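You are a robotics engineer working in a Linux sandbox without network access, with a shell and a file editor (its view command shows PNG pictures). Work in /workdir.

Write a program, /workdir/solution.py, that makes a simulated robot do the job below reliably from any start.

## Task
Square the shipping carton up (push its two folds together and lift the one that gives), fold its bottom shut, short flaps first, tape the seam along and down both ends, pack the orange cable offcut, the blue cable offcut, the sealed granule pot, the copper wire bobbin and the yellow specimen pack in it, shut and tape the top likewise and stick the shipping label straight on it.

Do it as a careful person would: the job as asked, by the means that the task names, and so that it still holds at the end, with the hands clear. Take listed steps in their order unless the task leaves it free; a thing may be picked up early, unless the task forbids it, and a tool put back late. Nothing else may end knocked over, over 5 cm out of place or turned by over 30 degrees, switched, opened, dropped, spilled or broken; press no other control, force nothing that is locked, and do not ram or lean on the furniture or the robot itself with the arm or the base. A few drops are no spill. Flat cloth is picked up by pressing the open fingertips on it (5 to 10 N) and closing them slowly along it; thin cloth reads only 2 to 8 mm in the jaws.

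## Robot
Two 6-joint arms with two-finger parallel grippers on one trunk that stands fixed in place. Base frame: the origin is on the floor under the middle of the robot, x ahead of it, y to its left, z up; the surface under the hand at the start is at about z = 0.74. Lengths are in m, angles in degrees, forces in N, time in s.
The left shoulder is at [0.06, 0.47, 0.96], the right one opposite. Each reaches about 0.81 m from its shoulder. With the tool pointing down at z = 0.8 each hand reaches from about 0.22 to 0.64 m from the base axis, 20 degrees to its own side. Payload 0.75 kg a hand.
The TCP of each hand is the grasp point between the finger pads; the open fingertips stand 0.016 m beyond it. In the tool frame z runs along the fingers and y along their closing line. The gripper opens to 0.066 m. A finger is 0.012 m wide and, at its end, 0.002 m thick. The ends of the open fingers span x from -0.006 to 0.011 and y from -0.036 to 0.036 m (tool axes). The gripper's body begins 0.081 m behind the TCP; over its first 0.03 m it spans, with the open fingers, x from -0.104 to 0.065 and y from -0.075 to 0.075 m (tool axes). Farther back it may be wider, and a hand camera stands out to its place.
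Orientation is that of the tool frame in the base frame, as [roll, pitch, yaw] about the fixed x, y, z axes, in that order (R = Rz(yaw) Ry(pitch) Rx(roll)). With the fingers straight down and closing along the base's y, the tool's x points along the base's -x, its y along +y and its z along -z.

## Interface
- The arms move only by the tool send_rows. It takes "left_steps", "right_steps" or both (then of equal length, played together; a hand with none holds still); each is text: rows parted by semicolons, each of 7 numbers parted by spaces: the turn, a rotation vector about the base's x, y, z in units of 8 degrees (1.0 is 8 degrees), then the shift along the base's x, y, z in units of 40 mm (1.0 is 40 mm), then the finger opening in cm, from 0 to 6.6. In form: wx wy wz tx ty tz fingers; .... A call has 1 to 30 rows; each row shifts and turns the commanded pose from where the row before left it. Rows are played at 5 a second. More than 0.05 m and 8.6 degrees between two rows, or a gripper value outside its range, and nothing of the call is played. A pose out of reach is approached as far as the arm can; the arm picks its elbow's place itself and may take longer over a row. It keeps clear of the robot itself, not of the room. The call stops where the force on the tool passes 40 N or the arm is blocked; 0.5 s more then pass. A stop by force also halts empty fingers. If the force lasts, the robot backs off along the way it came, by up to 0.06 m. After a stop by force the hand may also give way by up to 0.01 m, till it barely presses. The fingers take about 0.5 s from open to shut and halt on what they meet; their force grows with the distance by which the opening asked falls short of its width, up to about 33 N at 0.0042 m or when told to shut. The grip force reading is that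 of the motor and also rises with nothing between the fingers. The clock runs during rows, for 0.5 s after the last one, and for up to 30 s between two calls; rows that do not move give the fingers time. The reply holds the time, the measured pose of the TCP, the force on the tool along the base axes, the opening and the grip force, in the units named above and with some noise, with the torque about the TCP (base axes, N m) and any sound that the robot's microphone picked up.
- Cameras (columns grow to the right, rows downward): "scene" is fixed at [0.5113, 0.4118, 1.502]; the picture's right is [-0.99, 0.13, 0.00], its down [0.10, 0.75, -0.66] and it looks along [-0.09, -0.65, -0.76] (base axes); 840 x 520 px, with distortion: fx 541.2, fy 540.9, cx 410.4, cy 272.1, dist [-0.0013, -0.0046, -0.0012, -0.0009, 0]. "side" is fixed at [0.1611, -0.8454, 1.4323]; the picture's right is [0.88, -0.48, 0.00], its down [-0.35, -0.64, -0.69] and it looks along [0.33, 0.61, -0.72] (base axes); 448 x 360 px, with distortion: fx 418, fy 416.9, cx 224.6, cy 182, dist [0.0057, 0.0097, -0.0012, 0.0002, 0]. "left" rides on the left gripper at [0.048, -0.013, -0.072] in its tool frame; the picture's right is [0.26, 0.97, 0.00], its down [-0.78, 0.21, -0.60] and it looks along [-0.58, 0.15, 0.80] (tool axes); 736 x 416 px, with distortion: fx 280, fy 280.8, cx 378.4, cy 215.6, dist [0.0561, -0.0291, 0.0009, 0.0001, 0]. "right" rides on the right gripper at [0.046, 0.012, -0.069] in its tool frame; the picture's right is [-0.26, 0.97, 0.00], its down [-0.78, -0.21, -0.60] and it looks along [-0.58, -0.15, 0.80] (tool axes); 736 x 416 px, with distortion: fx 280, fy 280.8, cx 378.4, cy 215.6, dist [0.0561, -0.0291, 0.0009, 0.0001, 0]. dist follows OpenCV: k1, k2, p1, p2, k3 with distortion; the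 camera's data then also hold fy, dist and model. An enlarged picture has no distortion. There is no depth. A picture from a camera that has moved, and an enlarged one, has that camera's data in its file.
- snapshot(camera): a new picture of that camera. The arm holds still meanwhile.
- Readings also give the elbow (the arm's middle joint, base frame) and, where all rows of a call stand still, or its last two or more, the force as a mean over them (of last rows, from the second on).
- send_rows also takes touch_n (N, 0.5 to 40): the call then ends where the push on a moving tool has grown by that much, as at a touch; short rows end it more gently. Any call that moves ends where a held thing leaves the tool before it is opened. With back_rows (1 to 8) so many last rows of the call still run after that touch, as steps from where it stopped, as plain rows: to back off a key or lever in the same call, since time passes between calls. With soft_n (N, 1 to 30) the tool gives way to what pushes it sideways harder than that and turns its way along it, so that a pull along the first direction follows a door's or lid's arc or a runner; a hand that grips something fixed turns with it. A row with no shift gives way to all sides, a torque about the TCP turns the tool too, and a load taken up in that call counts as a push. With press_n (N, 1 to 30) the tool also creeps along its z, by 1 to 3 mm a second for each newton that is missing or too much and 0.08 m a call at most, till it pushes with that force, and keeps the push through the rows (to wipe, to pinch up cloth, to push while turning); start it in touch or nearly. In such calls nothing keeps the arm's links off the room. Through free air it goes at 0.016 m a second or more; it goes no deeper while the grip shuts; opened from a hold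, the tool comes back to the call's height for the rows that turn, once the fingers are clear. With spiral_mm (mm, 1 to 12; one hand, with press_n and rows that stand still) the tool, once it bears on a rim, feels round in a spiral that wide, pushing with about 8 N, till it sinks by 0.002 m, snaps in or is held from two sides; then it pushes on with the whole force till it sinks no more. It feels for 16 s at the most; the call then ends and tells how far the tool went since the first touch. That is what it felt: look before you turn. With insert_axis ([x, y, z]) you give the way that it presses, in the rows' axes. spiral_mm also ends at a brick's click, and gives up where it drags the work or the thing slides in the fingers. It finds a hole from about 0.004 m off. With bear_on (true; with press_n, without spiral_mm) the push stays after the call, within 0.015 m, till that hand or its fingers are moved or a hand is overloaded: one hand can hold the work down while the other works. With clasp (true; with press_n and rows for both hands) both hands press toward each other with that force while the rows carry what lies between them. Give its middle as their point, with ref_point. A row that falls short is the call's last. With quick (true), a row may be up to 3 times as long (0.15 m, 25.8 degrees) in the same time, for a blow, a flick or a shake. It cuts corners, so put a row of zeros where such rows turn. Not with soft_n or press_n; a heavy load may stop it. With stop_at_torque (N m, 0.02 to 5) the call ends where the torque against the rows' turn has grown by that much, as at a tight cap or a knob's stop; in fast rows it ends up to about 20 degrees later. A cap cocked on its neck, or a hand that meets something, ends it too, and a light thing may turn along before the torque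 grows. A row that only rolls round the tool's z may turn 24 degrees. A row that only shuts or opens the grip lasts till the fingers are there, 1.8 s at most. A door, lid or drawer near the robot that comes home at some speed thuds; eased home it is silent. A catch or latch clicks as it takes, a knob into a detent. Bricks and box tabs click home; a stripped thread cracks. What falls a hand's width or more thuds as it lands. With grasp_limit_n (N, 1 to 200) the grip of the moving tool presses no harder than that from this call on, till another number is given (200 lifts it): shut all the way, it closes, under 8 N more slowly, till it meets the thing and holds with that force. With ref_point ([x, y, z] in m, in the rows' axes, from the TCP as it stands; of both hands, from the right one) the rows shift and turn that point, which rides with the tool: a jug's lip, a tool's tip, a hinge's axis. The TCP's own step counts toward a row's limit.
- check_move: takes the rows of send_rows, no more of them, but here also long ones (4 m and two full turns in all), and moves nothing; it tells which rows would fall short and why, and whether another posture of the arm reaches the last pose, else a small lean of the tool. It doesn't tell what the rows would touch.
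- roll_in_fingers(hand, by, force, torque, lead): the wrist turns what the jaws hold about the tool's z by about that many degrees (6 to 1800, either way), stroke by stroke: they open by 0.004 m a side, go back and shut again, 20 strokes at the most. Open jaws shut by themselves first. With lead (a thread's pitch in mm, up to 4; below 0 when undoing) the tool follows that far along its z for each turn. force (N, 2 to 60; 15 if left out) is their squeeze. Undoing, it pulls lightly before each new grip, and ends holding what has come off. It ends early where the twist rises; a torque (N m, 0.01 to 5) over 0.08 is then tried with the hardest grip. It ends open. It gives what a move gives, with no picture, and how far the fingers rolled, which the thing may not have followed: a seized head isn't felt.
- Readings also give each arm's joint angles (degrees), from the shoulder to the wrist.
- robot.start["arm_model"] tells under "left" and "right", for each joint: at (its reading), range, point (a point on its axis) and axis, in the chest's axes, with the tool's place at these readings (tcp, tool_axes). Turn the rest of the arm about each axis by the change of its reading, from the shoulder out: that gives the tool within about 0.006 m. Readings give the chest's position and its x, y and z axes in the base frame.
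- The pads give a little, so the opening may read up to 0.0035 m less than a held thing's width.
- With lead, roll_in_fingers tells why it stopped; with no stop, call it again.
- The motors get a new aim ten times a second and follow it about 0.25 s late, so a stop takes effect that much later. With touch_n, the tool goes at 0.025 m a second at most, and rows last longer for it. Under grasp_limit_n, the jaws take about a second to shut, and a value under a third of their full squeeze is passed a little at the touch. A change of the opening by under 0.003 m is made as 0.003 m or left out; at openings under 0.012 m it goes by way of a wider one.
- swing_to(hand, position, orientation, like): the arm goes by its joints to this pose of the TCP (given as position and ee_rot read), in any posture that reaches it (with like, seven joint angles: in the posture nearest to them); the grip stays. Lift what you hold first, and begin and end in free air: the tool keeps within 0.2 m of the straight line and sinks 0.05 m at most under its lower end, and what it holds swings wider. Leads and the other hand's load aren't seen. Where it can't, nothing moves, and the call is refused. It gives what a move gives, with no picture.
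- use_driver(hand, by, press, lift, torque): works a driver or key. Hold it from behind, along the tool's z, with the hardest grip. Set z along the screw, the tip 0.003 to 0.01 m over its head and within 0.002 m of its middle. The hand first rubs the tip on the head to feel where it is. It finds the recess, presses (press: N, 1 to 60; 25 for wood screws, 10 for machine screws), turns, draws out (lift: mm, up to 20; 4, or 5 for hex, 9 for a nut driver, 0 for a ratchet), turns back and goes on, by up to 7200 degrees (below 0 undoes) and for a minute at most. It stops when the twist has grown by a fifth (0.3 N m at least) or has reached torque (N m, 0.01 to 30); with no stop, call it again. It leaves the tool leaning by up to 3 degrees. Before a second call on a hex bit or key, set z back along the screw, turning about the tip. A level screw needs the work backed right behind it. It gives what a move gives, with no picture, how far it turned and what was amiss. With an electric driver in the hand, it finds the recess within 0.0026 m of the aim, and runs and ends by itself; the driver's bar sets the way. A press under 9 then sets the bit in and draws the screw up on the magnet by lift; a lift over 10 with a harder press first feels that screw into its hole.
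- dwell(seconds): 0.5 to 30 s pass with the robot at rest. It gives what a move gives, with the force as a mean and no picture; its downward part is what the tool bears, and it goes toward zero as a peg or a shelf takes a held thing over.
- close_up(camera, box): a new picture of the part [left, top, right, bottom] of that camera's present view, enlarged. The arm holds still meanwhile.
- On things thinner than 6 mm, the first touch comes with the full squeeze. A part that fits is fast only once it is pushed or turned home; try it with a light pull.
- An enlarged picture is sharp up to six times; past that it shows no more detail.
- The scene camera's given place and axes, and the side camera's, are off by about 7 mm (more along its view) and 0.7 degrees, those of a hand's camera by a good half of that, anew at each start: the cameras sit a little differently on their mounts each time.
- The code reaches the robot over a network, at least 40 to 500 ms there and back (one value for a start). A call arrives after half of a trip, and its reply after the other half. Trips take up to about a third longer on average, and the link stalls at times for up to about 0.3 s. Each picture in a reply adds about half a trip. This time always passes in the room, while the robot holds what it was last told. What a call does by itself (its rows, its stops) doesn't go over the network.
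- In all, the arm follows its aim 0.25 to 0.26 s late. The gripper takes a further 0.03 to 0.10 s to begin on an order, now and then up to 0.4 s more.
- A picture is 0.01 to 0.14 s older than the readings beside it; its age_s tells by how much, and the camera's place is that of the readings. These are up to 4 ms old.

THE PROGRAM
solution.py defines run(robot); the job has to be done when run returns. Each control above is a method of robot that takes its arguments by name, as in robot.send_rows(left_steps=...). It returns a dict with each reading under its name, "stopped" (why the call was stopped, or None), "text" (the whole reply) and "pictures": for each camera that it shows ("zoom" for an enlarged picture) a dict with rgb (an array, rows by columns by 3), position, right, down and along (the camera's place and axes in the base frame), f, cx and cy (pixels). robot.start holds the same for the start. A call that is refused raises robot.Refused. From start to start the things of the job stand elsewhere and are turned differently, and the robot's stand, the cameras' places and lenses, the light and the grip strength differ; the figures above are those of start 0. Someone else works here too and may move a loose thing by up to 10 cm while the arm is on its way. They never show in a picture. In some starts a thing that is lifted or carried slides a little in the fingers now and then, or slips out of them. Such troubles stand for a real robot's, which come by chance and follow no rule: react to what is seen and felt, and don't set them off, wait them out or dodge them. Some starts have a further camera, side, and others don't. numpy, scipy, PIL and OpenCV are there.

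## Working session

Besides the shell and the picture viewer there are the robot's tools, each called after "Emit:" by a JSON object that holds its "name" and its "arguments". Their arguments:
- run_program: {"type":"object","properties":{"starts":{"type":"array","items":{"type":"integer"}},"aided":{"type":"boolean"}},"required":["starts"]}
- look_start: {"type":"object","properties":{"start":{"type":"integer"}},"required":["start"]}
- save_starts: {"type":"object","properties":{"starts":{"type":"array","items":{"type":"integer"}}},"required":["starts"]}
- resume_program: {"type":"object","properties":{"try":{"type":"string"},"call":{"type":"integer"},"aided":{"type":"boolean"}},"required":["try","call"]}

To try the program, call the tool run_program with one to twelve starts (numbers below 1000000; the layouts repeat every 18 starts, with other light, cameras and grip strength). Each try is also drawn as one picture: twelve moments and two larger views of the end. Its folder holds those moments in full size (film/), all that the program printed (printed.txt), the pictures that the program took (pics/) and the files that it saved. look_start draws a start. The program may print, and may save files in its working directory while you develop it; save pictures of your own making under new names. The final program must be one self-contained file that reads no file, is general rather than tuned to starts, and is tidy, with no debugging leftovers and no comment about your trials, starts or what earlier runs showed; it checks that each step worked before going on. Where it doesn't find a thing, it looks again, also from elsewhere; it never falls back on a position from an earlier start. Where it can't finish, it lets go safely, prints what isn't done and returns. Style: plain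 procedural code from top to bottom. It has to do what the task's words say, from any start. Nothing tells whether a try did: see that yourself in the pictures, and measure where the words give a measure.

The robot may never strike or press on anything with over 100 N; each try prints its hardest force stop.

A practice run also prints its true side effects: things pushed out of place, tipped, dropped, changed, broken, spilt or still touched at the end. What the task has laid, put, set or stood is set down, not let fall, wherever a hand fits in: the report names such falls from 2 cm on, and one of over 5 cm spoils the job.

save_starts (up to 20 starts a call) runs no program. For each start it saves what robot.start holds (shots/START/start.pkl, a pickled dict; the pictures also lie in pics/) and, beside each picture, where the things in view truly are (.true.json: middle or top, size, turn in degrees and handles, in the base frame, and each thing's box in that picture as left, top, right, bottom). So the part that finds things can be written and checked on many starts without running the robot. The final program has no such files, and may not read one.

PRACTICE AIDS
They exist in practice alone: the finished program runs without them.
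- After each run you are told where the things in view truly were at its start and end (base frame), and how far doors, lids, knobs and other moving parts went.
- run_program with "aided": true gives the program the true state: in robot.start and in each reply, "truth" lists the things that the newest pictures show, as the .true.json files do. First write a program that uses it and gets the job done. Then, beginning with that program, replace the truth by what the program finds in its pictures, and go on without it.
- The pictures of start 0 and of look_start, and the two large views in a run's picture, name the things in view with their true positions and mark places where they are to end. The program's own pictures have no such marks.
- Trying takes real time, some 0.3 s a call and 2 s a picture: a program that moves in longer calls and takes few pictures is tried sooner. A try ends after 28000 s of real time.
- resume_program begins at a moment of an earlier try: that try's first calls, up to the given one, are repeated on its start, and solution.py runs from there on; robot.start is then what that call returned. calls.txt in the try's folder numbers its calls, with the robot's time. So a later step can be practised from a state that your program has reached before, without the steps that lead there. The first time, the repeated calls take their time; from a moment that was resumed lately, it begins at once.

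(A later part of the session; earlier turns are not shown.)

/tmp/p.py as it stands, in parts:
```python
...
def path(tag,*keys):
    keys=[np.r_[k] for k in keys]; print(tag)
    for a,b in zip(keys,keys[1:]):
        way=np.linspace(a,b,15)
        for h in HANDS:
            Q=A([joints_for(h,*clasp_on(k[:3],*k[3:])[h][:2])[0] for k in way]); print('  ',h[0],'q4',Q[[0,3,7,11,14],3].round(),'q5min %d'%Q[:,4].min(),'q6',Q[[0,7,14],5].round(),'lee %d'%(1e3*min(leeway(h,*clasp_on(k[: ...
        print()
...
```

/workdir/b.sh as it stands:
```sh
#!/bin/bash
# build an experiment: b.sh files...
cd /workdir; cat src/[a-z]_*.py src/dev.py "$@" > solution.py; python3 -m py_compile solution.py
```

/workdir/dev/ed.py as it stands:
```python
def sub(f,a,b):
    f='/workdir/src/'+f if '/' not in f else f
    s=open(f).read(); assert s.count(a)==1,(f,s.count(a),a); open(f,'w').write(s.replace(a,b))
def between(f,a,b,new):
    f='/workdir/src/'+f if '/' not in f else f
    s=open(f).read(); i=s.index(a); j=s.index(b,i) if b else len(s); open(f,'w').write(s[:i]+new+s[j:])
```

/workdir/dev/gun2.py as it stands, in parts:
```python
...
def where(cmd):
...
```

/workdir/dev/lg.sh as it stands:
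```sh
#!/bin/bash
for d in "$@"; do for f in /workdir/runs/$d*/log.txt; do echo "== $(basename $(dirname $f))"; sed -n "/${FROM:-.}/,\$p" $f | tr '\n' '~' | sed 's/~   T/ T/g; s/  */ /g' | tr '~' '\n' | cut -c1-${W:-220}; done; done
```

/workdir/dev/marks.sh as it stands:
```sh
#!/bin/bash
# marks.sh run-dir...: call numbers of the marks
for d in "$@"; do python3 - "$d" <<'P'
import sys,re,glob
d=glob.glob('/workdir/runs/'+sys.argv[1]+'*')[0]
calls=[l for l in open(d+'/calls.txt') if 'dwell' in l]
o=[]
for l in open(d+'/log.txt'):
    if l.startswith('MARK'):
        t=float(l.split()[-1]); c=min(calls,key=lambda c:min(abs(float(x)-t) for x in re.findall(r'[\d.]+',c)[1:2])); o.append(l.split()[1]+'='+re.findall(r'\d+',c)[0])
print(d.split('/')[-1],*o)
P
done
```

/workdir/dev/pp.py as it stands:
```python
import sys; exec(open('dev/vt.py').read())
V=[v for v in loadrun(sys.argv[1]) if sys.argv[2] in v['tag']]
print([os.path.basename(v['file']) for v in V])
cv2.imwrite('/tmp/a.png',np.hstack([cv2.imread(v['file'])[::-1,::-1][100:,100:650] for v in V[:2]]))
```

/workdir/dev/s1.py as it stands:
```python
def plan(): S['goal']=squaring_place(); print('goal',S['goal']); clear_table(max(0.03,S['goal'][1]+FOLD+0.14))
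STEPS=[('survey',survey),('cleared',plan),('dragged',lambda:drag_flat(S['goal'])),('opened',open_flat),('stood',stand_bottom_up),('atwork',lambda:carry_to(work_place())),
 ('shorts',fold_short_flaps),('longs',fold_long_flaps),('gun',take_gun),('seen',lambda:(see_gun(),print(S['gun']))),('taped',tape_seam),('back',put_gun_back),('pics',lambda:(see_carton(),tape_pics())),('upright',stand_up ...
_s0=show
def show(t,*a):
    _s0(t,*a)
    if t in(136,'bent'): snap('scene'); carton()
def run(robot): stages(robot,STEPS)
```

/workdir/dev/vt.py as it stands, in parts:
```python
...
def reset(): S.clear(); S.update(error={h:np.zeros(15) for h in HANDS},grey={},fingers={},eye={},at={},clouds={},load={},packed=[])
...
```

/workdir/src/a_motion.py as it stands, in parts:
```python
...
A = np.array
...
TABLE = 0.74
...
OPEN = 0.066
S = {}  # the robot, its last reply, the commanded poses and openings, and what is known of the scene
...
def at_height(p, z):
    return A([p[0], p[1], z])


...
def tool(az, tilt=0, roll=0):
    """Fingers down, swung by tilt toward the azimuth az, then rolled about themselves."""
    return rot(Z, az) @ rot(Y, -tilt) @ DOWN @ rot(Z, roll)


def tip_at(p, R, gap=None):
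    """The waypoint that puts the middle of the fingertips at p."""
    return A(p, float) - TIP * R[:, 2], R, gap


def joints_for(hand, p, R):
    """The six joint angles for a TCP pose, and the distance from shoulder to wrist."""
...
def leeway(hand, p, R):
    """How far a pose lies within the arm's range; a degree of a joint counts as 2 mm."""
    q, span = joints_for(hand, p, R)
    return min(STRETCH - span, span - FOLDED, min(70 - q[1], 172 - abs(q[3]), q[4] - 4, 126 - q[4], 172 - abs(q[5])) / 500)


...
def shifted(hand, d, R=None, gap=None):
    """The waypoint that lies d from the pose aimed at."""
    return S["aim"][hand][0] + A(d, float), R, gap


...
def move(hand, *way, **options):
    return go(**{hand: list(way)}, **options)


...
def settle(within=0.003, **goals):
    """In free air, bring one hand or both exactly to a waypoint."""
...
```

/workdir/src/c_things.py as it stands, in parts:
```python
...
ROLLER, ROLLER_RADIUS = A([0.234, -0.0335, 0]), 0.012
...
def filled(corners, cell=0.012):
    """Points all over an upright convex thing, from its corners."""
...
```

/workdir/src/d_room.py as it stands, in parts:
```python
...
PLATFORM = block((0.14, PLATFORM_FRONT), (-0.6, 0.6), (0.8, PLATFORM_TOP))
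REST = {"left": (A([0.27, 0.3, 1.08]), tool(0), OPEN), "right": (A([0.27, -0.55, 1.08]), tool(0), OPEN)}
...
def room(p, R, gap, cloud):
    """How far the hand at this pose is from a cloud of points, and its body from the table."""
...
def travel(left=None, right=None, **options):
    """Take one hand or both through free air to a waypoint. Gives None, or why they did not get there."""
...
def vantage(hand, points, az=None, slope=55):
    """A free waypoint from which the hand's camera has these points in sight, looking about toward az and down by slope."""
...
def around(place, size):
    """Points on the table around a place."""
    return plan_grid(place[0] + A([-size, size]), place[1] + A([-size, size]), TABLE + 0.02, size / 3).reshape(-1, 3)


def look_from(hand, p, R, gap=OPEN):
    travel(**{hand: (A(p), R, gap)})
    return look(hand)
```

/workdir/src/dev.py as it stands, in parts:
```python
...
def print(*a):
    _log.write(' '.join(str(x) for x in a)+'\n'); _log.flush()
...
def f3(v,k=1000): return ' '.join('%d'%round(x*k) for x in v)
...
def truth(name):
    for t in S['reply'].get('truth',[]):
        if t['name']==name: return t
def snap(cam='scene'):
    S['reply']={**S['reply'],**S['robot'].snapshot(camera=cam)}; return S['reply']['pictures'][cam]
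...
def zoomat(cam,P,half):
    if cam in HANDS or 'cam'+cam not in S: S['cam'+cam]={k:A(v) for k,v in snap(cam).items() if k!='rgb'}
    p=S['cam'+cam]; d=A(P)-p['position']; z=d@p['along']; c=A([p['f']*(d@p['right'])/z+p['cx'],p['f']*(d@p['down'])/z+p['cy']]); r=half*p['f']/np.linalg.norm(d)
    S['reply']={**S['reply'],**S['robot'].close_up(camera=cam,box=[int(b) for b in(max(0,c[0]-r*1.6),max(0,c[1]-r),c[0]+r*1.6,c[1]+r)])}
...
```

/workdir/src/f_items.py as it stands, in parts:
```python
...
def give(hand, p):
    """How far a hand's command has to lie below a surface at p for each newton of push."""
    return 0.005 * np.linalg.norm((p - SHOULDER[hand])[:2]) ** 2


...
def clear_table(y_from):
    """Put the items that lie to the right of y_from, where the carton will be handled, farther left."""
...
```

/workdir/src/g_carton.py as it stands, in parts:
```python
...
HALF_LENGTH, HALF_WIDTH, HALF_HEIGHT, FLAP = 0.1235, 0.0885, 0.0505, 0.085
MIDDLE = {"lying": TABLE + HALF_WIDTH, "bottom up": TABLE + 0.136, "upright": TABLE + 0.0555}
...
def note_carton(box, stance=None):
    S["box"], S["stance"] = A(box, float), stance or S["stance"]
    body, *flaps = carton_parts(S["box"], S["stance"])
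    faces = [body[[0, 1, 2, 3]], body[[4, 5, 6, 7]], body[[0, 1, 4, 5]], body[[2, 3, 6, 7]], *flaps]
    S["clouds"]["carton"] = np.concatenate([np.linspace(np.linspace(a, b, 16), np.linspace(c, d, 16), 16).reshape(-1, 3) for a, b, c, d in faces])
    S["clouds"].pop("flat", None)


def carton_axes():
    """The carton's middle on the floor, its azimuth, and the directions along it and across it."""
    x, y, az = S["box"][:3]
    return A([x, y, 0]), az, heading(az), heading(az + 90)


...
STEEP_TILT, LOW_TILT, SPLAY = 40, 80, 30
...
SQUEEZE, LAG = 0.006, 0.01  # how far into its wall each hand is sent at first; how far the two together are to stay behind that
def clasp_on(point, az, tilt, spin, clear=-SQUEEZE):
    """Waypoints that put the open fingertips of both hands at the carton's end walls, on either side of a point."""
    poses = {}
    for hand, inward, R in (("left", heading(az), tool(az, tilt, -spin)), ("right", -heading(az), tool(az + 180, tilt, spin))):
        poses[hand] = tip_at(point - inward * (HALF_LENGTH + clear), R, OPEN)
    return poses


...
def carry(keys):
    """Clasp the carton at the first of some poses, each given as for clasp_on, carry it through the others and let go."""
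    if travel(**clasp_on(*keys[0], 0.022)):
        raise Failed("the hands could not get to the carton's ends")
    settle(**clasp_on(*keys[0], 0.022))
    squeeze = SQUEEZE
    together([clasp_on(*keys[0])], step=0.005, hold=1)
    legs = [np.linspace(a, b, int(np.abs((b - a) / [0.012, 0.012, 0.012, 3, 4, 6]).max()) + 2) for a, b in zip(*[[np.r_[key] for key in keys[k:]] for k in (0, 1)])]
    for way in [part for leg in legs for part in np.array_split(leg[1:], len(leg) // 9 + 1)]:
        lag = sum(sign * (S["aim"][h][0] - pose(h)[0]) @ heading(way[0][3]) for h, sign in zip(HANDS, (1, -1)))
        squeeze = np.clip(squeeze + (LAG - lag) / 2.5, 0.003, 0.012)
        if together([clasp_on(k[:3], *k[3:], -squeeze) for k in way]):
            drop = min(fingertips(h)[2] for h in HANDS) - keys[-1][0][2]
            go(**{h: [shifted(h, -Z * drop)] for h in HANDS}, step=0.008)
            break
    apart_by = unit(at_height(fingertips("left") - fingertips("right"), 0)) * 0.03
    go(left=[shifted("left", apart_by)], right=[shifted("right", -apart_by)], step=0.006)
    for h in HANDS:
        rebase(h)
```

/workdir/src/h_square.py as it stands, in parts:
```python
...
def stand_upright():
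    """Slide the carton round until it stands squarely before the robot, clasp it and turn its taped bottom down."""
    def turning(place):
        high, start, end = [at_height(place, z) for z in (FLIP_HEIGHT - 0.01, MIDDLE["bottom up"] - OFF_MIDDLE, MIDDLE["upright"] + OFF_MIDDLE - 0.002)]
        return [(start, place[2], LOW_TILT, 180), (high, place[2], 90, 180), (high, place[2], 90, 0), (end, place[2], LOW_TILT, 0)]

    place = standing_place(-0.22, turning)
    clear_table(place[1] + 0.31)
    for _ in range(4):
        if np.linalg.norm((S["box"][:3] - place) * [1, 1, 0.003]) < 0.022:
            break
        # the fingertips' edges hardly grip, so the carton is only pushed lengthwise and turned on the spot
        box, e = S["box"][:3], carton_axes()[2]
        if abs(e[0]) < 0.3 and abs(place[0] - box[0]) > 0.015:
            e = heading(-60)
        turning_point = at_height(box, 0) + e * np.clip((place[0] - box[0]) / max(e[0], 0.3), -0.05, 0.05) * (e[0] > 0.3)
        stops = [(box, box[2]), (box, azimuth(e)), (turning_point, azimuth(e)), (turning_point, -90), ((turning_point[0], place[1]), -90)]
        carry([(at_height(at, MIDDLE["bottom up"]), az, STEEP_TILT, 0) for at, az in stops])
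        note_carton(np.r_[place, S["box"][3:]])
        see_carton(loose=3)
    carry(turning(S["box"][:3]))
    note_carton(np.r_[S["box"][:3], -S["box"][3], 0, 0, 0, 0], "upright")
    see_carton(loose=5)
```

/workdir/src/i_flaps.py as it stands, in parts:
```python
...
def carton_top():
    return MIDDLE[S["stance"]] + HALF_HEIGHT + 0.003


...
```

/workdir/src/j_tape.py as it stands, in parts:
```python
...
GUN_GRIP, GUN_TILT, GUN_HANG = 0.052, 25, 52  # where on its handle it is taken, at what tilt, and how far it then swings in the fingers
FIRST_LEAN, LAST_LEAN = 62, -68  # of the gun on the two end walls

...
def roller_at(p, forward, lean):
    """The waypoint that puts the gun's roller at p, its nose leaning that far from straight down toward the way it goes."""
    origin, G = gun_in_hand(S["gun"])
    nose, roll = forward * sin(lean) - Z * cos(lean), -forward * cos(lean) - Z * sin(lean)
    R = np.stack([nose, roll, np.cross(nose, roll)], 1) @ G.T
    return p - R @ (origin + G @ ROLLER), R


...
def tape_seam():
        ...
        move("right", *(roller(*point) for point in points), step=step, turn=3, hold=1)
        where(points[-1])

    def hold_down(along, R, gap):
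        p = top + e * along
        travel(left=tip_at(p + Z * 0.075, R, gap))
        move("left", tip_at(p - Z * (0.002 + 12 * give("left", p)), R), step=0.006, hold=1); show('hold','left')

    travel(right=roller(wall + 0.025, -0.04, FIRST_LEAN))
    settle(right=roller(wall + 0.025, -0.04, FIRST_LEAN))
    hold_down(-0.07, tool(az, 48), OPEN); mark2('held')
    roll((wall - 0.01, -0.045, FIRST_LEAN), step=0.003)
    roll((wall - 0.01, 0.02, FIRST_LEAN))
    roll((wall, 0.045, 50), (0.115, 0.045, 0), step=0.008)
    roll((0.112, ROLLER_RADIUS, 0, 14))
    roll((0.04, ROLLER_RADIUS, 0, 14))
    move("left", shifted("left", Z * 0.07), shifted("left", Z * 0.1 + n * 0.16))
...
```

```bash
cd /workdir; for r in runs/039* runs/040* runs/041*; do f=$r/log.txt; [ -f $f ] || f=$r/printed.txt; echo "== $r"; grep -v "^ *$" $f | cut -c1-80 | sed 's/      roller//; s/lean.*//' | tr '\n' ' ' | cut -c1-1900; echo; done
```

```text
== runs/039_start14
    ~ thud   STOP stopped in row 11 (left hand): F passed its limit at 40 N (the readings a 

== runs/040_start14
resumed 038_start14 0.0005 end down -0.142 0.0 -88  s=-141 n=3 h=7 phi=-89  wall -0.122 0.01 -90  s=-126 n=-1 h=10 phi=-94  wall -0.122 -0.02 -90  s=-124 n=1 h=11 phi=-95  wall -0.122 -0.05 -90  s=-125 n=-4 h=11 phi=-104  MARK walled t= 640.1 tip -0.128 -0.05 -70  s=-116 n=-29 h=12 phi=-91  tip -0.128 -0.05 -55  s=-98 n=-31 h=12 phi=-78  tip -0.128 -0.05 -45  s=-86 n=-32 h=13 phi=-70  tip -0.128 -0.05 -35  s=-76 n=-38 h=12 phi=-62  tip -0.128 -0.05 -25  s=-61 n=-54 h=11 phi=-54      ~ snap away -0.18 0.0 -35  s=-207 n=-76 h=8 phi=-32  away -0.18 0.08 -20  s=-203 n=-74 h=80 phi=-21  

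== runs/041_start14

== runs/041_start32

== runs/041_start50
```

```bash
cd /workdir; grep -l "rip" runs/0[0-3]*/printed.txt runs/0[0-3]*/log.txt 2>/dev/null; for r in runs/035* runs/036* runs/038*; do f=$r/log.txt; [ -f $f ] || f=$r/printed.txt; echo "== $r"; grep -v "^ *$" $f | cut -c1-80 | sed 's/      roller//; s/lean.*//' | tr '\n' ' ' | cut -c1-1700; echo; done
```

```text
runs/002_start14/printed.txt
runs/005_start14/printed.txt
runs/022_start14/printed.txt
runs/012_start14/log.txt
runs/026_start14/log.txt
runs/027_start14/log.txt
runs/036_start14/log.txt
runs/037_start14/log.txt
runs/038_start14/log.txt
== runs/035_start14
resumed 030_start14 0.0002 longs   STOP right hand out of reach, approached as far as the arm can: row 14 (row 14   STOP left hand out of reach, approached as far as the arm can: row 8 (row 8: j   STOP left hand out of reach, approached as far as the arm can: row 1 (row 1: j   ik  l D=0.408 -80 27 107 91 33 152    STOP right hand out of reach, approached as far as the arm can: row 4 (row 4:    ik  r D=0.607 11 75 11 49 124 -23 NO   STOP left hand out of reach, approached as far as the arm can: row 2 (row 2: j [465.3] clasp l tip(288 -44 903) e(0 0 0) eR(0 0 0) F(-1 8 3) gap65.9 [465.3] clasp r tip(505 -239 864) e(-4 -1 -11) eR(0 2 0) F(-10 -4 0) gap65.8    T  C(321 -201 876) yaw-45 tilt90 W=92 bb=89 fb=53 lb=91 rb=93 lt=4   STOP left hand out of reach, approached as far as the arm can: row 5 (row 5: j   STOP left hand out of reach, approached as far as the arm can: row 2 (row 2: j   STOP right hand out of reach, approached as far as the arm can: row 6 (row 6:  (array([ 0.351 , -0.1505,  0.    ]), -43.0) MARK placed t= 476.5   ik  r D=0.343 -36 27 122 55 22 84  [493.7] table r tip(429 -654 743) e(-5 3 0) eR(1 1 1) F(0 2 1) gap49.8 [504.6] up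 r tip(431 -655 939) e(-4 1 -17) eR(1 4 1) F(0 -1 -10) gap21.8    G a=49.1 side=1.2 h 21 -4 -41 [518.8] hold l tip(314 -111 934) e(14 -7 36) eR(-4 -6 -1) F(-1 0 31) gap65.7    T  C(293 -219 876) yaw-43 tilt90 W=92 bb=90 fb=90 lb=91 rb=92 bt=1 MARK holding t= 519.9   ik  r D=0.557 -7 37 57 58 91 -38     G a=48.4 side=3.7 h 13 -1 -34 0 -2 17  s=155 n=-3 h=-50 phi=45  MARK outside t= 542.3 wall  s=135 n=-8 h=-69 phi=41  wall2  s=138 n=-10 h=-87 phi=37  up  s=137 n=-12 h=-68 phi=37  up2  s=138 n=-13 h=-50 phi=37  edge  s=137 n=-12 h=-17 phi

== runs/036_start14
resumed 035_start14 0.0005 outside tilt  s=138 n=-1 h=-39 phi=65      ~ rip wall  s=136 n=-1 h=-41 phi=68  wall  s=137 n=3 h=-44 phi=69  wall  s=139 n=-29 h=-45 phi=70  wall  s=139 n=-47 h=-42 phi=72  MARK pressed t= 554.4 up  s=141 n=-51 h=-34 phi=72  up2  s=141 n=-48 h=-3 phi=69      ~ snap back  s=184 n=-7 h=33 phi=42  

== runs/038_start14
resumed 035_start14 0.0005 outside tilt 0.15 -0.04 72  s=148 n=0 h=-36 phi=72      ~ rip wall 0.125 -0.04 74  s=135 n=-1 h=-52 phi=74      ~ rip, rip up 0.125 0.025 74  s=127 n=1 h=8 phi=75  clear 0.135 0.05 55  s=142 n=3 h=41 phi=56  over 0.115 0.05 0  s=116 n=3 h=62 phi=1  MARK over t= 573.6    G a=47.7 side=3.8 h 20 -6 -39     ~ rip land 0.112 -0.025 0  s=112 n=3 h=11 phi=1      ~ rip, rip top 0.04 -0.025 0  s=40 n=5 h=11 phi=1  MARK half t= 587.1     ~ rip, rip top2 -0.04 -0.025 0  s=-46 n=5 h=11 phi=3      ~ rip, rip, rip top3 -0.118 -0.025 -5  s=-112 n=-9 h=7 phi=-2  lift -0.125 0.03 -10  s=-136 n=-16 h=48 phi=-7  turn -0.145 0.02 -80  s=-156 n=-12 h=24 phi=-77  MARK turned t= 617.4   ik  l D=0.561 -58 40 55 -33 46 47  [625.7] hold l tip(362 -154 938) e(17 -6 39) eR(-7 -3 2) F(2 -2 26) gap0.0    G a=45.0 side=-0.0 h 30 -1 -48 MARK end t= 627.0 down -0.145 -0.015 -82  s=-141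 n=1 h=-2 phi=-83      ~ rip wall -0.12 -0.015 -84  s=-135 n=-23 h=-32 phi=-80  wall -0.12 -0.06 -84  s=-136 n=-22 h=-61 phi=-78  MARK walled t= 638.0 tip -0.13 -0.06 -35  s=-159 n=-34 h=-72 phi=-29  away -0.18 0.0 -35  s=-203 n=-29 h=-0 phi=-28      ~ snap away -0.18 0.08 -20  s=-203 n=-10 h=70 phi=-16  
```

```bash
cd /workdir; cat > dev/x1.py <<'E'
def probe():
    centre, az, e, n = carton_axes()
    top, wall = at_height(centre, carton_top()), HALF_LENGTH + ROLLER_RADIUS
    roller=lambda s,h,f: roller_at(top+e*s+Z*h,-e,f)
    def roll(*pts,step=0.004,w=True):
        move("right", *(roller(*p) for p in pts), step=step, turn=3, hold=1)
        if w: where(pts[-1])
    travel(right=roller(wall + 0.025, -0.04, 55)); settle(right=roller(wall + 0.025, -0.04, 55))
    p=top-e*0.07; R=tool(az,48); travel(left=tip_at(p + Z * 0.075, R, OPEN)); move("left", tip_at(p - Z * (0.002 + 14 * give("left", p)), R), step=0.006, hold=1)
    for f in (56,60,63,66,69,73):
        S['heard']=''; roll((wall+0.008,-0.04,f),w=False); roll((wall-0.012,-0.04,f),step=0.003)
        if 'rip' in S['heard']: break
    for h,g in((-0.03,50),(-0.02,50),(-0.02,55),(-0.02,60),(-0.008,60)): roll((wall-0.012,h,g))
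    roll((wall-0.01,0.02,60),(wall,0.045,50),w=False); roll((wall+0.05,0.15,30),w=False); move('right',shifted('right',Z*0.05-Y*0.2)); S['tag']='tape'; zoomat('side',top+e*0.12,0.08) if 'side' in S['robot'].start.get('pictures',{}) else 0
    travel(left=REST['left']); look_from('left',*vantage('left',around(top+e*0.1,0.06)+Z*(top[2]-TABLE-0.04),-120,45))
STEPS=STEPS[:STEPS.index(('taped',tape_seam))]+[('probe',probe)]
E
./b.sh dev/gun2.py dev/s1.py dev/x1.py
```

```text
(no output)
```

Emit:
{"name": "resume_program", "arguments": {"try": "061_start25", "call": 203, "aided": true}}

```text
start 25: the program ran to its end; ended at 509 s after 24 calls; force stops 0; side effects: ship gun is still touched; picture: runs/064_start25/film.png
truly, at the start (base frame, m): shipping carton middle [0.439, -0.29, 0.742], turned -89.0 degrees; orange cable offcut middle [0.369, 0.113, 0.754], turned -89.0 degrees; shipping carton inside top [0.395, -0.291, 0.828], turned -89.0 degrees; blue cable offcut middle [0.449, -0.012, 0.752], turned -10.0 degrees; sealed granule pot middle [0.495, 0.064, 0.76], turned 109.0 degrees; copper wire bobbin middle [0.409, -0.092, 0.758], turned 73.0 degrees; yellow specimen pack middle [0.644, 0.076, 0.754], turned 4.0 degrees; shipping label middle [0.599, -0.072, 0.815], turned -92.0 degrees; spindle tube middle [0.55, 0.7, 0.788], turned -90.0 degrees; drum stave middle [0.511, 0.783, 0.792], turned 180.0 degrees; shipping carton left bottom flap middle [0.349, -0.256, 0.749], turned to 0.0 degrees (shut 90.0, open 0.0); drum stave middle [0.553, 0.783, 0.792], turned 180.0 degrees; shipping carton front bottom flap middle [0.345, -0.291, 0.742], turned to 0.0 degrees (shut 90.0, open 0.0); shipping carton left wall middle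 [0.439, -0.255, 0.749], turned to 2.0 degrees (shut 90.0, open 0.0); drum stave middle [0.595, 0.783, 0.792], turned 180.0 degrees; shipping carton left top flap middle [0.529, -0.254, 0.749], turned to 0.0 degrees (shut 90.0, open 0.0)
truly, at the end (base frame, m): shipping carton middle [0.324, -0.221, 0.876], turned -46.0 degrees; orange cable offcut middle [0.41, 0.289, 0.754], turned 1.0 degrees; blue cable offcut middle [0.425, 0.161, 0.752], turned 50.0 degrees; sealed granule pot middle [0.374, 0.208, 0.76], turned 106.0 degrees; copper wire bobbin middle [0.553, 0.284, 0.758], turned 73.0 degrees; yellow specimen pack middle [0.644, 0.076, 0.754], turned 4.0 degrees; shipping label middle [0.599, -0.072, 0.815], turned -92.0 degrees; red tape gun middle [0.588, -0.374, 1.087], turned 134.0 degrees; shipping carton back bottom flap middle [0.426, -0.127, 0.953], turned to 53.4 degrees (shut 90.0, open 0.0); shipping carton back wall middle [0.45, -0.103, 0.876], turned to 91.2 degrees (shut 90.0, open 0.0); shipping carton left bottom flap middle [0.332, -0.106, 0.924], turned to 88.4 degrees (shut 90.0, open 0.0); shipping carton front bottom flap middle [0.348, -0.197, 0.953], turned to 53.4 degrees (shut 90.0, open 0.0); shipping carton right bottom flap middle [0.443, -0.218, 0.924], turned to 88.4 degrees (shut 90.0, open 0.0); shipping carton left wall middle [0.302, -0.075, 0.876], turned to 88.8 degrees (shut 90.0, open 0.0); shipping carton back top flap middle [0.45, -0.103, 0.783], turned to 0.8 degrees (shut 90.0, open 0.0); shipping carton right wall middle [0.472, -0.249, 0.876], turned to 88.8 degrees (shut 90.0, open 0.0)
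truly, parts that move: shipping carton left bottom flap turns from 90 (shut) to 0 (open) degrees: 0 at the start, 0 to 90 on the way, 88.4 at the end; shipping carton front bottom flap turns from 90 (shut) to 0 (open) degrees: 0 at the start, 0 to 90.3 on the way, 53.4 at the end; shipping carton left wall turns from 90 (shut) to 0 (open) degrees: 2 at the start, 2 to 88.8 on the way, 88.8 at the end; shipping carton left top flap turns from 90 (shut) to 0 (open) degrees: 0 at the start, 0 to 0 on the way, -0 at the end; shipping carton back bottom flap turns from 90 (shut) to 0 (open) degrees: 52.3 at the start, 52.3 to 90.3 on the way, 53.4 at the end; shipping carton right bottom flap turns from 90 (shut) to 0 (open) degrees: 88.4 at the start, 88.4 to 90 on the way, 88.4 at the end; shipping carton right wall turns from 90 (shut) to 0 (open) degrees: 88.7 at the start, 88.7 to 88.8 on the way, 88.8 at the end; shipping carton back wall turns from 90 (shut) to 0 (open) degrees: 91.3 at the start, 91.2 to 91.3 on the way, 91.2 at the end
```

```bash
cd /workdir; dev/lg.sh 064 | grep -v "^ *$"; ls runs/064*/pics | grep png | tail -3
```

```text
== 064_start25
resumed 061_start25 0.0004 gun
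[50.1138 -0.0268 -0.0017 0.0001 -0.0002]
MARK seen t= 456.5
 STOP right: row 12 (row 12: the arm is stretched; short by 0.026 m and 5.0 degrees)
 rip
 cmd 123 -40 56 | est 131 -2 -40 F 20 10 -6 | true 138 -1 -41 phi 55 a 50 tw 0 box 381 -160 -45
 cmd 123 -30 50 | est 129 -3 -32 F 12 7 -6 | true 139 -1 -34 phi 49 a 50 tw 0 box 381 -160 -45
 cmd 123 -20 50 | est 130 -2 -21 F 1 0 -10 | true 139 0 -24 phi 48 a 50 tw 0 box 381 -160 -45
 rip
 cmd 123 -20 55 | est 128 -2 -19 F -9 -9 -5 | true 139 1 -22 phi 52 a 50 tw 0 box 380 -160 -45
 cmd 123 -20 60 | est 128 -1 -19 F -8 -8 -3 | true 137 1 -20 phi 58 a 50 tw 0 box 379 -160 -45
 cmd 123 -8 60 | est 129 0 -7 F 7 3 -8 | true 137 2 -10 phi 58 a 50 tw 0 box 381 -160 -45
 snap
 STOP right: row 18 (row 18: the arm is stretched; short by 0.004 m and 0.0 degrees)
 STOP right: row 1 (row 1: the arm is stretched; short by 0.032 m and 1.0 degrees)
MARK probe t= 509.2
247_left.png
269_left.png
```

```bash
cd /workdir; python3 -c "
import cv2
cv2.imwrite('/tmp/a.png',cv2.imread('runs/064_start25/pics/269_left.png')[::-1,::-1])"; grep -c . runs/064_start25/calls.txt; tail -25 runs/064_start25/calls.txt | cut -c1-100 | head -14
```

```text
227
203 452.9 s dwell
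204 453.8 s send_rows
205 455.0 s send_rows
206 455.1 s snapshot
207 456.5 s dwell
208 460.1 s send_rows
209 465.4 s send_rows
210 466.4 s send_rows
211 467.3 s send_rows
212 469.4 s send_rows
213 473.9 s send_rows
214 475.5 s send_rows
215 477.8 s send_rows
216 480.2 s send_rows
```

View /tmp/a.png

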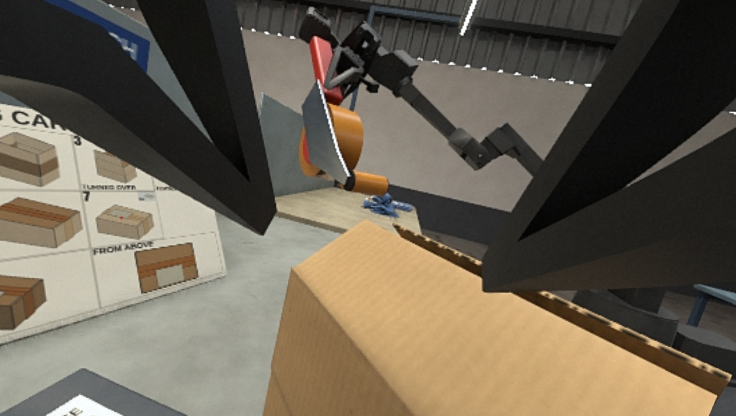

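```bash
cd /workdir; grep -h "edge\|goal" runs/051_start25/log.txt; python3 - <<'E'
import sys; sys.path.insert(0,'dev')
from ed import *
between('j_tape.py','    travel(right=roller(wall + 0.025, -0.04, FIRST_LEAN))',None,'''    def stick_to_wall(side, up, lean):
        """Push the roller on an end wall until the tape is heard to unroll, and a little more; gives where it is then aimed."""
        S["heard"] = ""
        for depth in np.arange(0.008, 0.025, 0.004):
            roll((side * (wall - depth), up, lean), step=0.003)
            if "rip" in S["heard"]:
                break
        return side * (wall - depth - 0.003)

    travel(right=roller(wall + 0.02, -0.04, FIRST_LEAN))
    settle(right=roller(wall + 0.02, -0.04, FIRST_LEAN))
    hold_down(-0.07, tool(az, 48), OPEN)
    at = stick_to_wall(1, -0.04, FIRST_LEAN)
    roll((at, -0.046, FIRST_LEAN), (at, 0.02, FIRST_LEAN), step=0.003)
    roll((wall, 0.045, 50), (0.115, 0.045, 0), step=0.008)
    roll((0.112, ROLLER_RADIUS, 0, 14), (0.04, ROLLER_RADIUS, 0, 14))
    move("left", shifted("left", Z * 0.07), shifted("left", Z * 0.1 + n * 0.16))
    roll((-0.04, ROLLER_RADIUS, 0, 14), (-0.122, ROLLER_RADIUS, -5, 14))
    roll((-0.125, 0.03, -10), (-wall - 0.014, 0.015, LAST_LEAN), step=0.008)
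    hold_down(0, tool(-90, 48), 0)
    roll((-wall - 0.014, -0.018, LAST_LEAN))
    at = stick_to_wall(-1, -0.018, LAST_LEAN)
    roll((at, -0.055, LAST_LEAN), step=0.003)
    roll((-wall - 0.03, -0.045, -50), (-wall - 0.04, 0.08, -25), step=0.008)
    move("left", shifted("left", Z * 0.07), shifted("left", Z * 0.1 + n * 0.16))
    note_carton(np.r_[S["box"][:4], 90, 90, 90, 90])
''')
sub('j_tape.py','FIRST_LEAN, LAST_LEAN = 62, -68','FIRST_LEAN, LAST_LEAN = 61, -68')
sub('h_square.py','''    clear_table(place[1] + 0.31)
''','''    clear_table(place[1] + 0.31); print('  place',place)
''')
sub('g_carton.py','''        squeeze = np.clip(squeeze + (LAG - lag) / 2.5, 0.003, 0.012)
''','''        squeeze = np.clip(squeeze + (LAG - lag) / 2.5, 0.003, 0.012); dbg(way,lag,squeeze)
''')
E
cat >> dev/gun2.py <<'E'
DBG=True
def dbg(way,lag,sq):
    if DBG: snap('scene'); t=truth('shipping carton inside top'); print('   c',f3(way[0][:3]),f3(way[0][3:],1),'lag %d sq %d'%(lag*1e3,sq*1e3),t and (f3(t['centre']),t['yaw'],t.get('tilt')))
E
sed -i 's/print(.    ~.,m.group(0)\[7:90\])/print("    ~",m.group(0)[7:90].strip())/' src/dev.py; ./b.sh dev/gun2.py dev/s1.py
```

```text
  edge 0.302 leaflet None
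goal [  0.365  -0.3   -90.   ]
```

Emit:
{"name": "resume_program", "arguments": {"try": "061_start25", "call": 203, "aided": true}}

```text
start 25: the program ran to its end; ended at 639 s after 90 calls; force stops 0; side effects: ship carton is still touched; picture: runs/065_start25/film.png
truly, at the start (base frame, m): shipping carton middle [0.439, -0.29, 0.742], turned -89.0 degrees; orange cable offcut middle [0.369, 0.113, 0.754], turned -89.0 degrees; shipping carton inside top [0.395, -0.291, 0.828], turned -89.0 degrees; blue cable offcut middle [0.449, -0.012, 0.752], turned -10.0 degrees; sealed granule pot middle [0.495, 0.064, 0.76], turned 109.0 degrees; copper wire bobbin middle [0.409, -0.092, 0.758], turned 73.0 degrees; yellow specimen pack middle [0.644, 0.076, 0.754], turned 4.0 degrees; shipping label middle [0.599, -0.072, 0.815], turned -92.0 degrees; spindle tube middle [0.55, 0.7, 0.788], turned -90.0 degrees; drum stave middle [0.511, 0.783, 0.792], turned 180.0 degrees; shipping carton left bottom flap middle [0.349, -0.256, 0.749], turned to 0.0 degrees (shut 90.0, open 0.0); drum stave middle [0.553, 0.783, 0.792], turned 180.0 degrees; shipping carton front bottom flap middle [0.345, -0.291, 0.742], turned to 0.0 degrees (shut 90.0, open 0.0); shipping carton left wall middle [0.439, -0.255, 0.749], turned to 2.0 degrees (shut 90.0, open 0.0); drum stave middle [0.595, 0.783, 0.792], turned 180.0 degrees; shipping carton left top flap middle [0.529, -0.254, 0.749], turned to 0.0 degrees (shut 90.0, open 0.0)
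truly, at the end (base frame, m): shipping carton middle [0.178, -0.242, 0.843], turned -88.0 degrees; orange cable offcut middle [0.41, 0.289, 0.754], turned 1.0 degrees; shipping carton inside top [0.249, -0.239, 0.91], turned -88.0 degrees; blue cable offcut middle [0.425, 0.161, 0.752], turned 50.0 degrees; sealed granule pot middle [0.374, 0.208, 0.76], turned 106.0 degrees; copper wire bobbin middle [0.553, 0.284, 0.758], turned 73.0 degrees; yellow specimen pack middle [0.644, 0.076, 0.754], turned 4.0 degrees; shipping label middle [0.599, -0.072, 0.815], turned -92.0 degrees; shipping carton right bottom flap middle [0.252, -0.319, 0.913], turned to 89.9 degrees (shut 90.0, open 0.0); shipping carton right wall middle [0.266, -0.362, 0.868], turned to 88.7 degrees (shut 90.0, open 0.0); shipping carton back bottom flap middle [0.289, -0.241, 0.928], turned to 90.0 degrees (shut 90.0, open 0.0); shipping carton left wall middle [0.257, -0.119, 0.866], turned to 88.7 degrees (shut 90.0, open 0.0); shipping carton left bottom flap middle [0.244, -0.162, 0.911], turned to 89.9 degrees (shut 90.0, open 0.0); shipping carton front bottom flap middle [0.205, -0.241, 0.903], turned to 90.2 degrees (shut 90.0, open 0.0); shipping carton back wall middle [0.345, -0.239, 0.891], turned to 91.3 degrees (shut 90.0, open 0.0); shipping carton right top flap middle [0.291, -0.363, 0.782], turned to -0.4 degrees (shut 90.0, open 0.0)
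truly, parts that move: shipping carton left bottom flap turns from 90 (shut) to 0 (open) degrees: 0 at the start, 0 to 90.1 on the way, 89.9 at the end; shipping carton front bottom flap turns from 90 (shut) to 0 (open) degrees: 0 at the start, 0 to 90.3 on the way, 90.2 at the end; shipping carton left wall turns from 90 (shut) to 0 (open) degrees: 2 at the start, 2 to 88.7 on the way, 88.7 at the end; shipping carton left top flap turns from 90 (shut) to 0 (open) degrees: 0 at the start, 0 to 0.3 on the way, 0.3 at the end; shipping carton back bottom flap turns from 90 (shut) to 0 (open) degrees: 52.3 at the start, 52.3 to 90.3 on the way, 90 at the end; shipping carton right bottom flap turns from 90 (shut) to 0 (open) degrees: 88.4 at the start, 88.4 to 90 on the way, 89.9 at the end; shipping carton right wall turns from 90 (shut) to 0 (open) degrees: 88.7 at the start, 88.7 to 88.7 on the way, 88.7 at the end; shipping carton back wall turns from 90 (shut) to 0 (open) degrees: 91.3 at the start, 91.3 to 91.3 on the way, 91.3 at the end
```

```bash
cd /workdir; dev/lg.sh 065 | grep -v "^ *$"; dev/marks.sh 065; python3 dev/pp.py 065 tape
```

```text
== 065_start25
resumed 061_start25 0.0004 gun
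[50.0481 -0.0372 -0.0021 0.0001 0.0003]
MARK seen t= 456.4
 hold l(334 -120 934) e(-2 -4 30) F(0 -5 18)
 cmd 127 -40 61 | est 134 1 -40 F 19 10 -6 | true 140 1 -39 phi 61 a 50 tw 0 box 383 -161 -45
 rip
 cmd 123 -40 61 | est 132 1 -40 F 19 10 -7 | true 139 2 -41 phi 60 a 50 tw 0 box 381 -160 -45
 cmd 120 20 61 | est 123 1 19 F 1 1 -9 | true 126 1 19 phi 61 a 50 tw 0 box 386 -162 -45
 cmd 115 45 0 | est 119 1 49 F 6 10 2 | true 126 -1 47 phi 0 a 50 tw 0 box 386 -162 -45
 snap, rip, rip
 rip
 cmd 40 12 0 | est 44 4 14 F 3 8 8 | true 49 1 11 phi 0 a 50 tw 0 box 387 -162 -45
 rip, rip, rip, rip
 rip, rip
 cmd -122 12 -5 | est -119 3 11 F 4 -8 -3 | true -101 6 9 phi -4 a 49 tw 0 box 375 -157 -45
 cmd -149 15 -68 | est -148 0 22 F 16 -10 -5 | true -138 -2 23 phi -68 a 49 tw 0 box 388 -162 -45
 hold l(387 -172 933) e(1 -6 35) F(8 -8 21)
 cmd -149 -18 -68 | est -147 0 -11 F -3 1 -1 | true -139 -3 -9 phi -68 a 49 tw 0 box 387 -163 -45
 rip
 cmd -127 -18 -68 | est -136 1 -13 F -20 9 -4 | true -135 -3 -21 phi -63 a 48 tw -4 box 387 -163 -45
 rip
 cmd -124 -55 -68 | est -131 0 -50 F -9 0 0 | true -134 -10 -62 phi -61 a 47 tw -6 box 387 -163 -45
 snap
 cmd -175 80 -25 | est -176 3 86 F 2 -1 -11 | true -182 5 82 phi -21 a 50 tw -5 box 387 -163 -45
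MARK taped t= 543.1
MARK back t= 563.6
 BOX bottom up 387 -165 -46 2 91 92 92 90 agree 0.76 T C(327 -223 876) yaw-45 W=89 bb=90 fb=90 lb=90 rb=90
MARK pics t= 580.1
 place [ 0.39 -0.24 -90. ]
 c 387 -165 876 -46 40 0 lag 11 sq 5 None
 c 390 -168 876 -46 40 0 lag 10 sq 5 None
 c 390 -168 876 -49 40 0 lag 10 sq 5 None
 c 390 -168 876 -72 40 0 lag 9 sq 5 None
 c 390 -180 876 -90 40 0 lag 10 sq 5 None
 BOX bottom up 343 -234 -88 -4 91 92 92 90 agree 0.76 T C(263 -239 872) yaw-89 W=89 bb=90 fb=90 lb=90 rb=90
 c 343 -234 876 -86 40 0 lag 11 sq 5 None
 c 343 -234 876 -71 40 0 lag 10 sq 5 None
 c 350 -245 876 -60 40 0 lag 10 sq 5 None
 c 368 -277 876 -63 40 0 lag 9 sq 5 None
 c 368 -277 876 -79 40 0 lag 9 sq 5 None
 c 368 -268 876 -90 40 0 lag 10 sq 5 None
FAILED upright the carton was not found
065_start25 seen=207 taped=231 back=237 pics=246
['288_left.png', '290_right.png', '293_left.png', '295_left.png']
```

View /tmp/a.png

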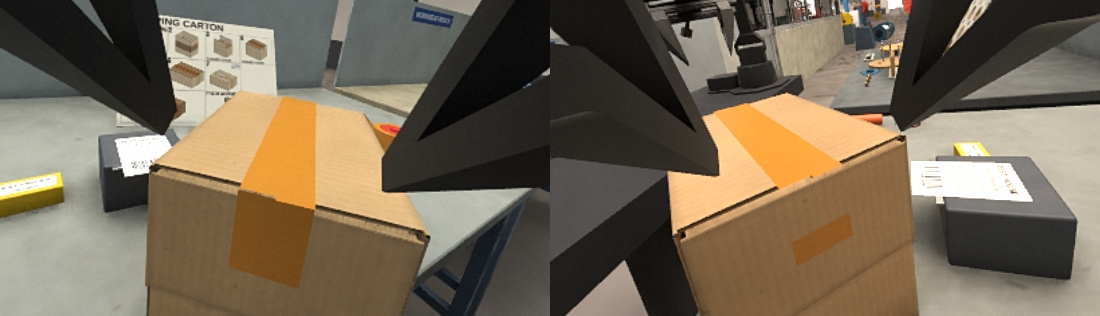

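```bash
cd /workdir; cat > /tmp/t.py <<'E'
exec(open('dev/vt.py').read())
reset(); cloud=filled(PLATFORM,0.02)
for x,az in product((0.35,0.385),(-44,-47,-52,-58)):
  for tilt,spin,z in ((80,0,0.9),(76,0,0.9),(80,180,0.853)):
    o=[]
    for clear in(0.022,-0.006):
      for h,(p,R,g) in clasp_on(A([x,-0.17,z]),az,tilt,spin,clear).items():
        q,s=joints_for(h,p,R); o.append('%s lee %3d room %3d q5 %3d D %3d'%(h[0],leeway(h,p,R)*1e3,room(p,R,g,cloud)*1e3,q[4],s*1e3))
    print(x,az,tilt,spin,' | '.join(o[:2]+o[3:]))
E
python3 /tmp/t.py
```

```text
0.35 -44 80 0 l lee  41 room  17 q5  54 D 393 | r lee  13 room 100 q5 119 D 550 | r lee  20 room 100 q5 115 D 532
0.35 -44 76 0 l lee  49 room  23 q5  49 D 395 | r lee  17 room 100 q5 117 D 547 | r lee  25 room 100 q5 113 D 530
0.35 -44 80 180 l lee  58 room -23 q5  58 D 398 | r lee  15 room  26 q5 117 D 554 | r lee  22 room  26 q5 113 D 536
0.35 -47 80 0 l lee  33 room  17 q5  53 D 381 | r lee  19 room 100 q5 116 D 535 | r lee  26 room 100 q5 112 D 518
0.35 -47 76 0 l lee  41 room  22 q5  47 D 383 | r lee  23 room 100 q5 114 D 533 | r lee  30 room 100 q5 110 D 516
0.35 -47 80 180 l lee  60 room -23 q5  57 D 387 | r lee  21 room  26 q5 114 D 539 | r lee  27 room  26 q5 110 D 522
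0.35 -52 80 0 l lee  20 room  16 q5  51 D 365 | r lee  28 room 100 q5 111 D 511 | r lee  34 room 100 q5 108 D 495
0.35 -52 76 0 l lee  26 room  22 q5  45 D 367 | r lee  33 room 100 q5 109 D 508 | r lee  39 room 100 q5 106 D 493
0.35 -52 80 180 l lee  48 room -26 q5  57 D 371 | r lee  29 room  26 q5 109 D 515 | r lee  34 room  26 q5 106 D 499
0.35 -58 80 0 l lee   4 room  21 q5  50 D 351 | r lee  38 room 100 q5 106 D 480 | r lee  44 room 100 q5 103 D 465
0.35 -58 76 0 l lee   8 room  24 q5  43 D 354 | r lee  43 room 100 q5 104 D 478 | r lee  49 room 100 q5 101 D 463
0.35 -58 80 180 l lee  20 room  -8 q5  56 D 357 | r lee  38 room  26 q5 104 D 484 | r lee  42 room  26 q5 101 D 470
0.385 -44 80 0 l lee  38 room  19 q5  51 D 397 | r lee   3 room 100 q5 124 D 585 | r lee  11 room 100 q5 120 D 567
0.385 -44 76 0 l lee  45 room  25 q5  46 D 399 | r lee   7 room 100 q5 122 D 582 | r lee  16 room 100 q5 117 D 564
0.385 -44 80 180 l lee  57 room -16 q5  55 D 403 | r lee  -4 room  26 q5 122 D 588 | r lee   7 room  26 q5 118 D 571
0.385 -47 80 0 l lee  29 room  21 q5  50 D 387 | r lee  10 room 100 q5 120 D 570 | r lee  18 room 100 q5 116 D 553
0.385 -47 76 0 l lee  36 room  26 q5  45 D 389 | r lee  14 room 100 q5 118 D 568 | r lee  22 room 100 q5 114 D 551
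0.385 -47 80 180 l lee  59 room -13 q5  55 D 392 | r lee   5 room  26 q5 119 D 574 | r lee  13 room  26 q5 114 D 557
0.385 -52 80 0 l lee  15 room  23 q5  49 D 373 | r lee  21 room 100 q5 115 D 546 | r lee  28 room 100 q5 111 D 530
0.385 -52 76 0 l lee  21 room  31 q5  43 D 375 | r lee  25 room 100 q5 113 D 543 | r lee  32 room 100 q5 109 D 527
0.385 -52 80 180 l lee  36 room  -2 q5  54 D 379 | r lee  16 room  26 q5 113 D 550 | r lee  23 room  26 q5 109 D 534
0.385 -58 80 0 l lee  -1 room  30 q5  48 D 363 | r lee  32 room 100 q5 109 D 515 | r lee  39 room 100 q5 106 D 500
0.385 -58 76 0 l lee   1 room  37 q5  41 D 365 | r lee  37 room 100 q5 107 D 513 | r lee  43 room 100 q5 104 D 498
0.385 -58 80 180 l lee   8 room   2 q5  54 D 369 | r lee  28 room  26 q5 107 D 519 | r lee  32 room  26 q5 104 D 505
```

```bash
cd /workdir; python3 - <<'E'
import sys; sys.path.insert(0,'dev')
from ed import *
between('j_tape.py','    def hold_down(along, R, gap):','    def stick_to_wall','''    def holding(along, press):
        return top + e * along - Z * (0.002 + press * give("left", top + e * along))

    def hold_down(R, gap):
        travel(left=tip_at(top + Z * 0.075, R, gap))
        move("left", tip_at(holding(0, 15), R), step=0.006, hold=1); show('hold','left')

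''')
sub('j_tape.py','''    hold_down(-0.07, tool(az, 48), OPEN)
''','''    hold_down(tool(az, 48), OPEN)
''')
sub('j_tape.py','''    roll((wall, 0.045, 50), (0.115, 0.045, 0), step=0.008)
''','''    move("left", tip_at(holding(-0.07, 11), tool(az, 48)), step=0.008)
    roll((wall, 0.04, 50), (0.115, 0.035, 0), step=0.008)
''')
sub('j_tape.py','hold_down(0, tool(-90, 48), 0)','hold_down(tool(-90, 48), 0)')
sub('j_tape.py','return side * (wall - depth - 0.003)','return side * (wall - depth - 0.005)')
sub('g_carton.py','tool(az + 180, tilt, spin))):','tool(az + 180, max(tilt, LOW_TILT), spin))):')
between('h_square.py',"        # the fingertips' edges hardly grip","        note_carton(np.r_[place, S[\"box\"][3:]])",'''        carry([(at_height(at, MIDDLE["bottom up"]), at[2], STEEP_TILT, 0) for at in (S["box"], place)])
''')
E
./b.sh dev/gun2.py dev/s1.py
```

```text
(no output)
```

Emit:
{"name": "resume_program", "arguments": {"try": "061_start25", "call": 203, "aided": true}}

```text
start 25: the program ran to its end; ended at 589 s after 49 calls; force stops 0; side effects: ship carton is still touched; picture: runs/066_start25/film.png
truly, at the start (base frame, m): shipping carton middle [0.439, -0.29, 0.742], turned -89.0 degrees; orange cable offcut middle [0.369, 0.113, 0.754], turned -89.0 degrees; shipping carton inside top [0.395, -0.291, 0.828], turned -89.0 degrees; blue cable offcut middle [0.449, -0.012, 0.752], turned -10.0 degrees; sealed granule pot middle [0.495, 0.064, 0.76], turned 109.0 degrees; copper wire bobbin middle [0.409, -0.092, 0.758], turned 73.0 degrees; yellow specimen pack middle [0.644, 0.076, 0.754], turned 4.0 degrees; shipping label middle [0.599, -0.072, 0.815], turned -92.0 degrees; spindle tube middle [0.55, 0.7, 0.788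], turned -90.0 degrees; drum stave middle [0.511, 0.783, 0.792], turned 180.0 degrees; shipping carton left bottom flap middle [0.349, -0.256, 0.749], turned to 0.0 degrees (shut 90.0, open 0.0); drum stave middle [0.553, 0.783, 0.792], turned 180.0 degrees; shipping carton front bottom flap middle [0.345, -0.291, 0.742], turned to 0.0 degrees (shut 90.0, open 0.0); shipping carton left wall middle [0.439, -0.255, 0.749], turned to 2.0 degrees (shut 90.0, open 0.0); drum stave middle [0.595, 0.783, 0.792], turned 180.0 degrees; shipping carton left top flap middle [0.529, -0.254, 0.749], turned to 0.0 degrees (shut 90.0, open 0.0)
truly, at the end (base frame, m): shipping carton middle [0.238, 0.025, 0.866], turned -56.0 degrees; orange cable offcut middle [0.41, 0.289, 0.754], turned 1.0 degrees; shipping carton inside top [0.297, 0.074, 0.926], turned -56.0 degrees; blue cable offcut middle [0.433, 0.173, 0.752], turned 47.0 degrees; sealed granule pot middle [0.379, 0.212, 0.76], turned 107.0 degrees; copper wire bobbin middle [0.553, 0.284, 0.758], turned 73.0 degrees; yellow specimen pack middle [0.644, 0.076, 0.754], turned 4.0 degrees; shipping label middle [0.599, -0.072, 0.815], turned -92.0 degrees; shipping carton back bottom flap middle [0.327, 0.104, 0.941], turned to 89.2 degrees (shut 90.0, open 0.0); shipping carton right bottom flap middle [0.337, 0.011, 0.937], turned to 89.7 degrees (shut 90.0, open 0.0); shipping carton back wall middle [0.373, 0.129, 0.899], turned to 87.9 degrees (shut 90.0, open 0.0); shipping carton front bottom flap middle [0.261, 0.049, 0.924], turned to 89.6 degrees (shut 90.0, open 0.0); shipping carton right wall middle [0.373, -0.023, 0.897], turned to 92.1 degrees (shut 90.0, open 0.0); shipping carton left bottom flap middle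 [0.252, 0.142, 0.92], turned to 89.7 degrees (shut 90.0, open 0.0); shipping carton back top flap middle [0.394, 0.13, 0.807], turned to 0.6 degrees (shut 90.0, open 0.0); shipping carton left wall middle [0.237, 0.177, 0.868], turned to 92.1 degrees (shut 90.0, open 0.0)
truly, parts that move: shipping carton left bottom flap turns from 90 (shut) to 0 (open) degrees: 0 at the start, 0 to 90 on the way, 89.7 at the end; shipping carton front bottom flap turns from 90 (shut) to 0 (open) degrees: 0 at the start, 0 to 90.3 on the way, 89.6 at the end; shipping carton left wall turns from 90 (shut) to 0 (open) degrees: 2 at the start, 2 to 92.1 on the way, 92.1 at the end; shipping carton left top flap turns from 90 (shut) to 0 (open) degrees: 0 at the start, 0 to 0 on the way, -0 at the end; shipping carton back bottom flap turns from 90 (shut) to 0 (open) degrees: 52.3 at the start, 52.3 to 90.3 on the way, 89.2 at the end; shipping carton right bottom flap turns from 90 (shut) to 0 (open) degrees: 88.4 at the start, 88.4 to 90 on the way, 89.7 at the end; shipping carton right wall turns from 90 (shut) to 0 (open) degrees: 88.7 at the start, 88.7 to 92.1 on the way, 92.1 at the end; shipping carton back wall turns from 90 (shut) to 0 (open) degrees: 91.3 at the start, 87.9 to 91.3 on the way, 87.9 at the end
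```

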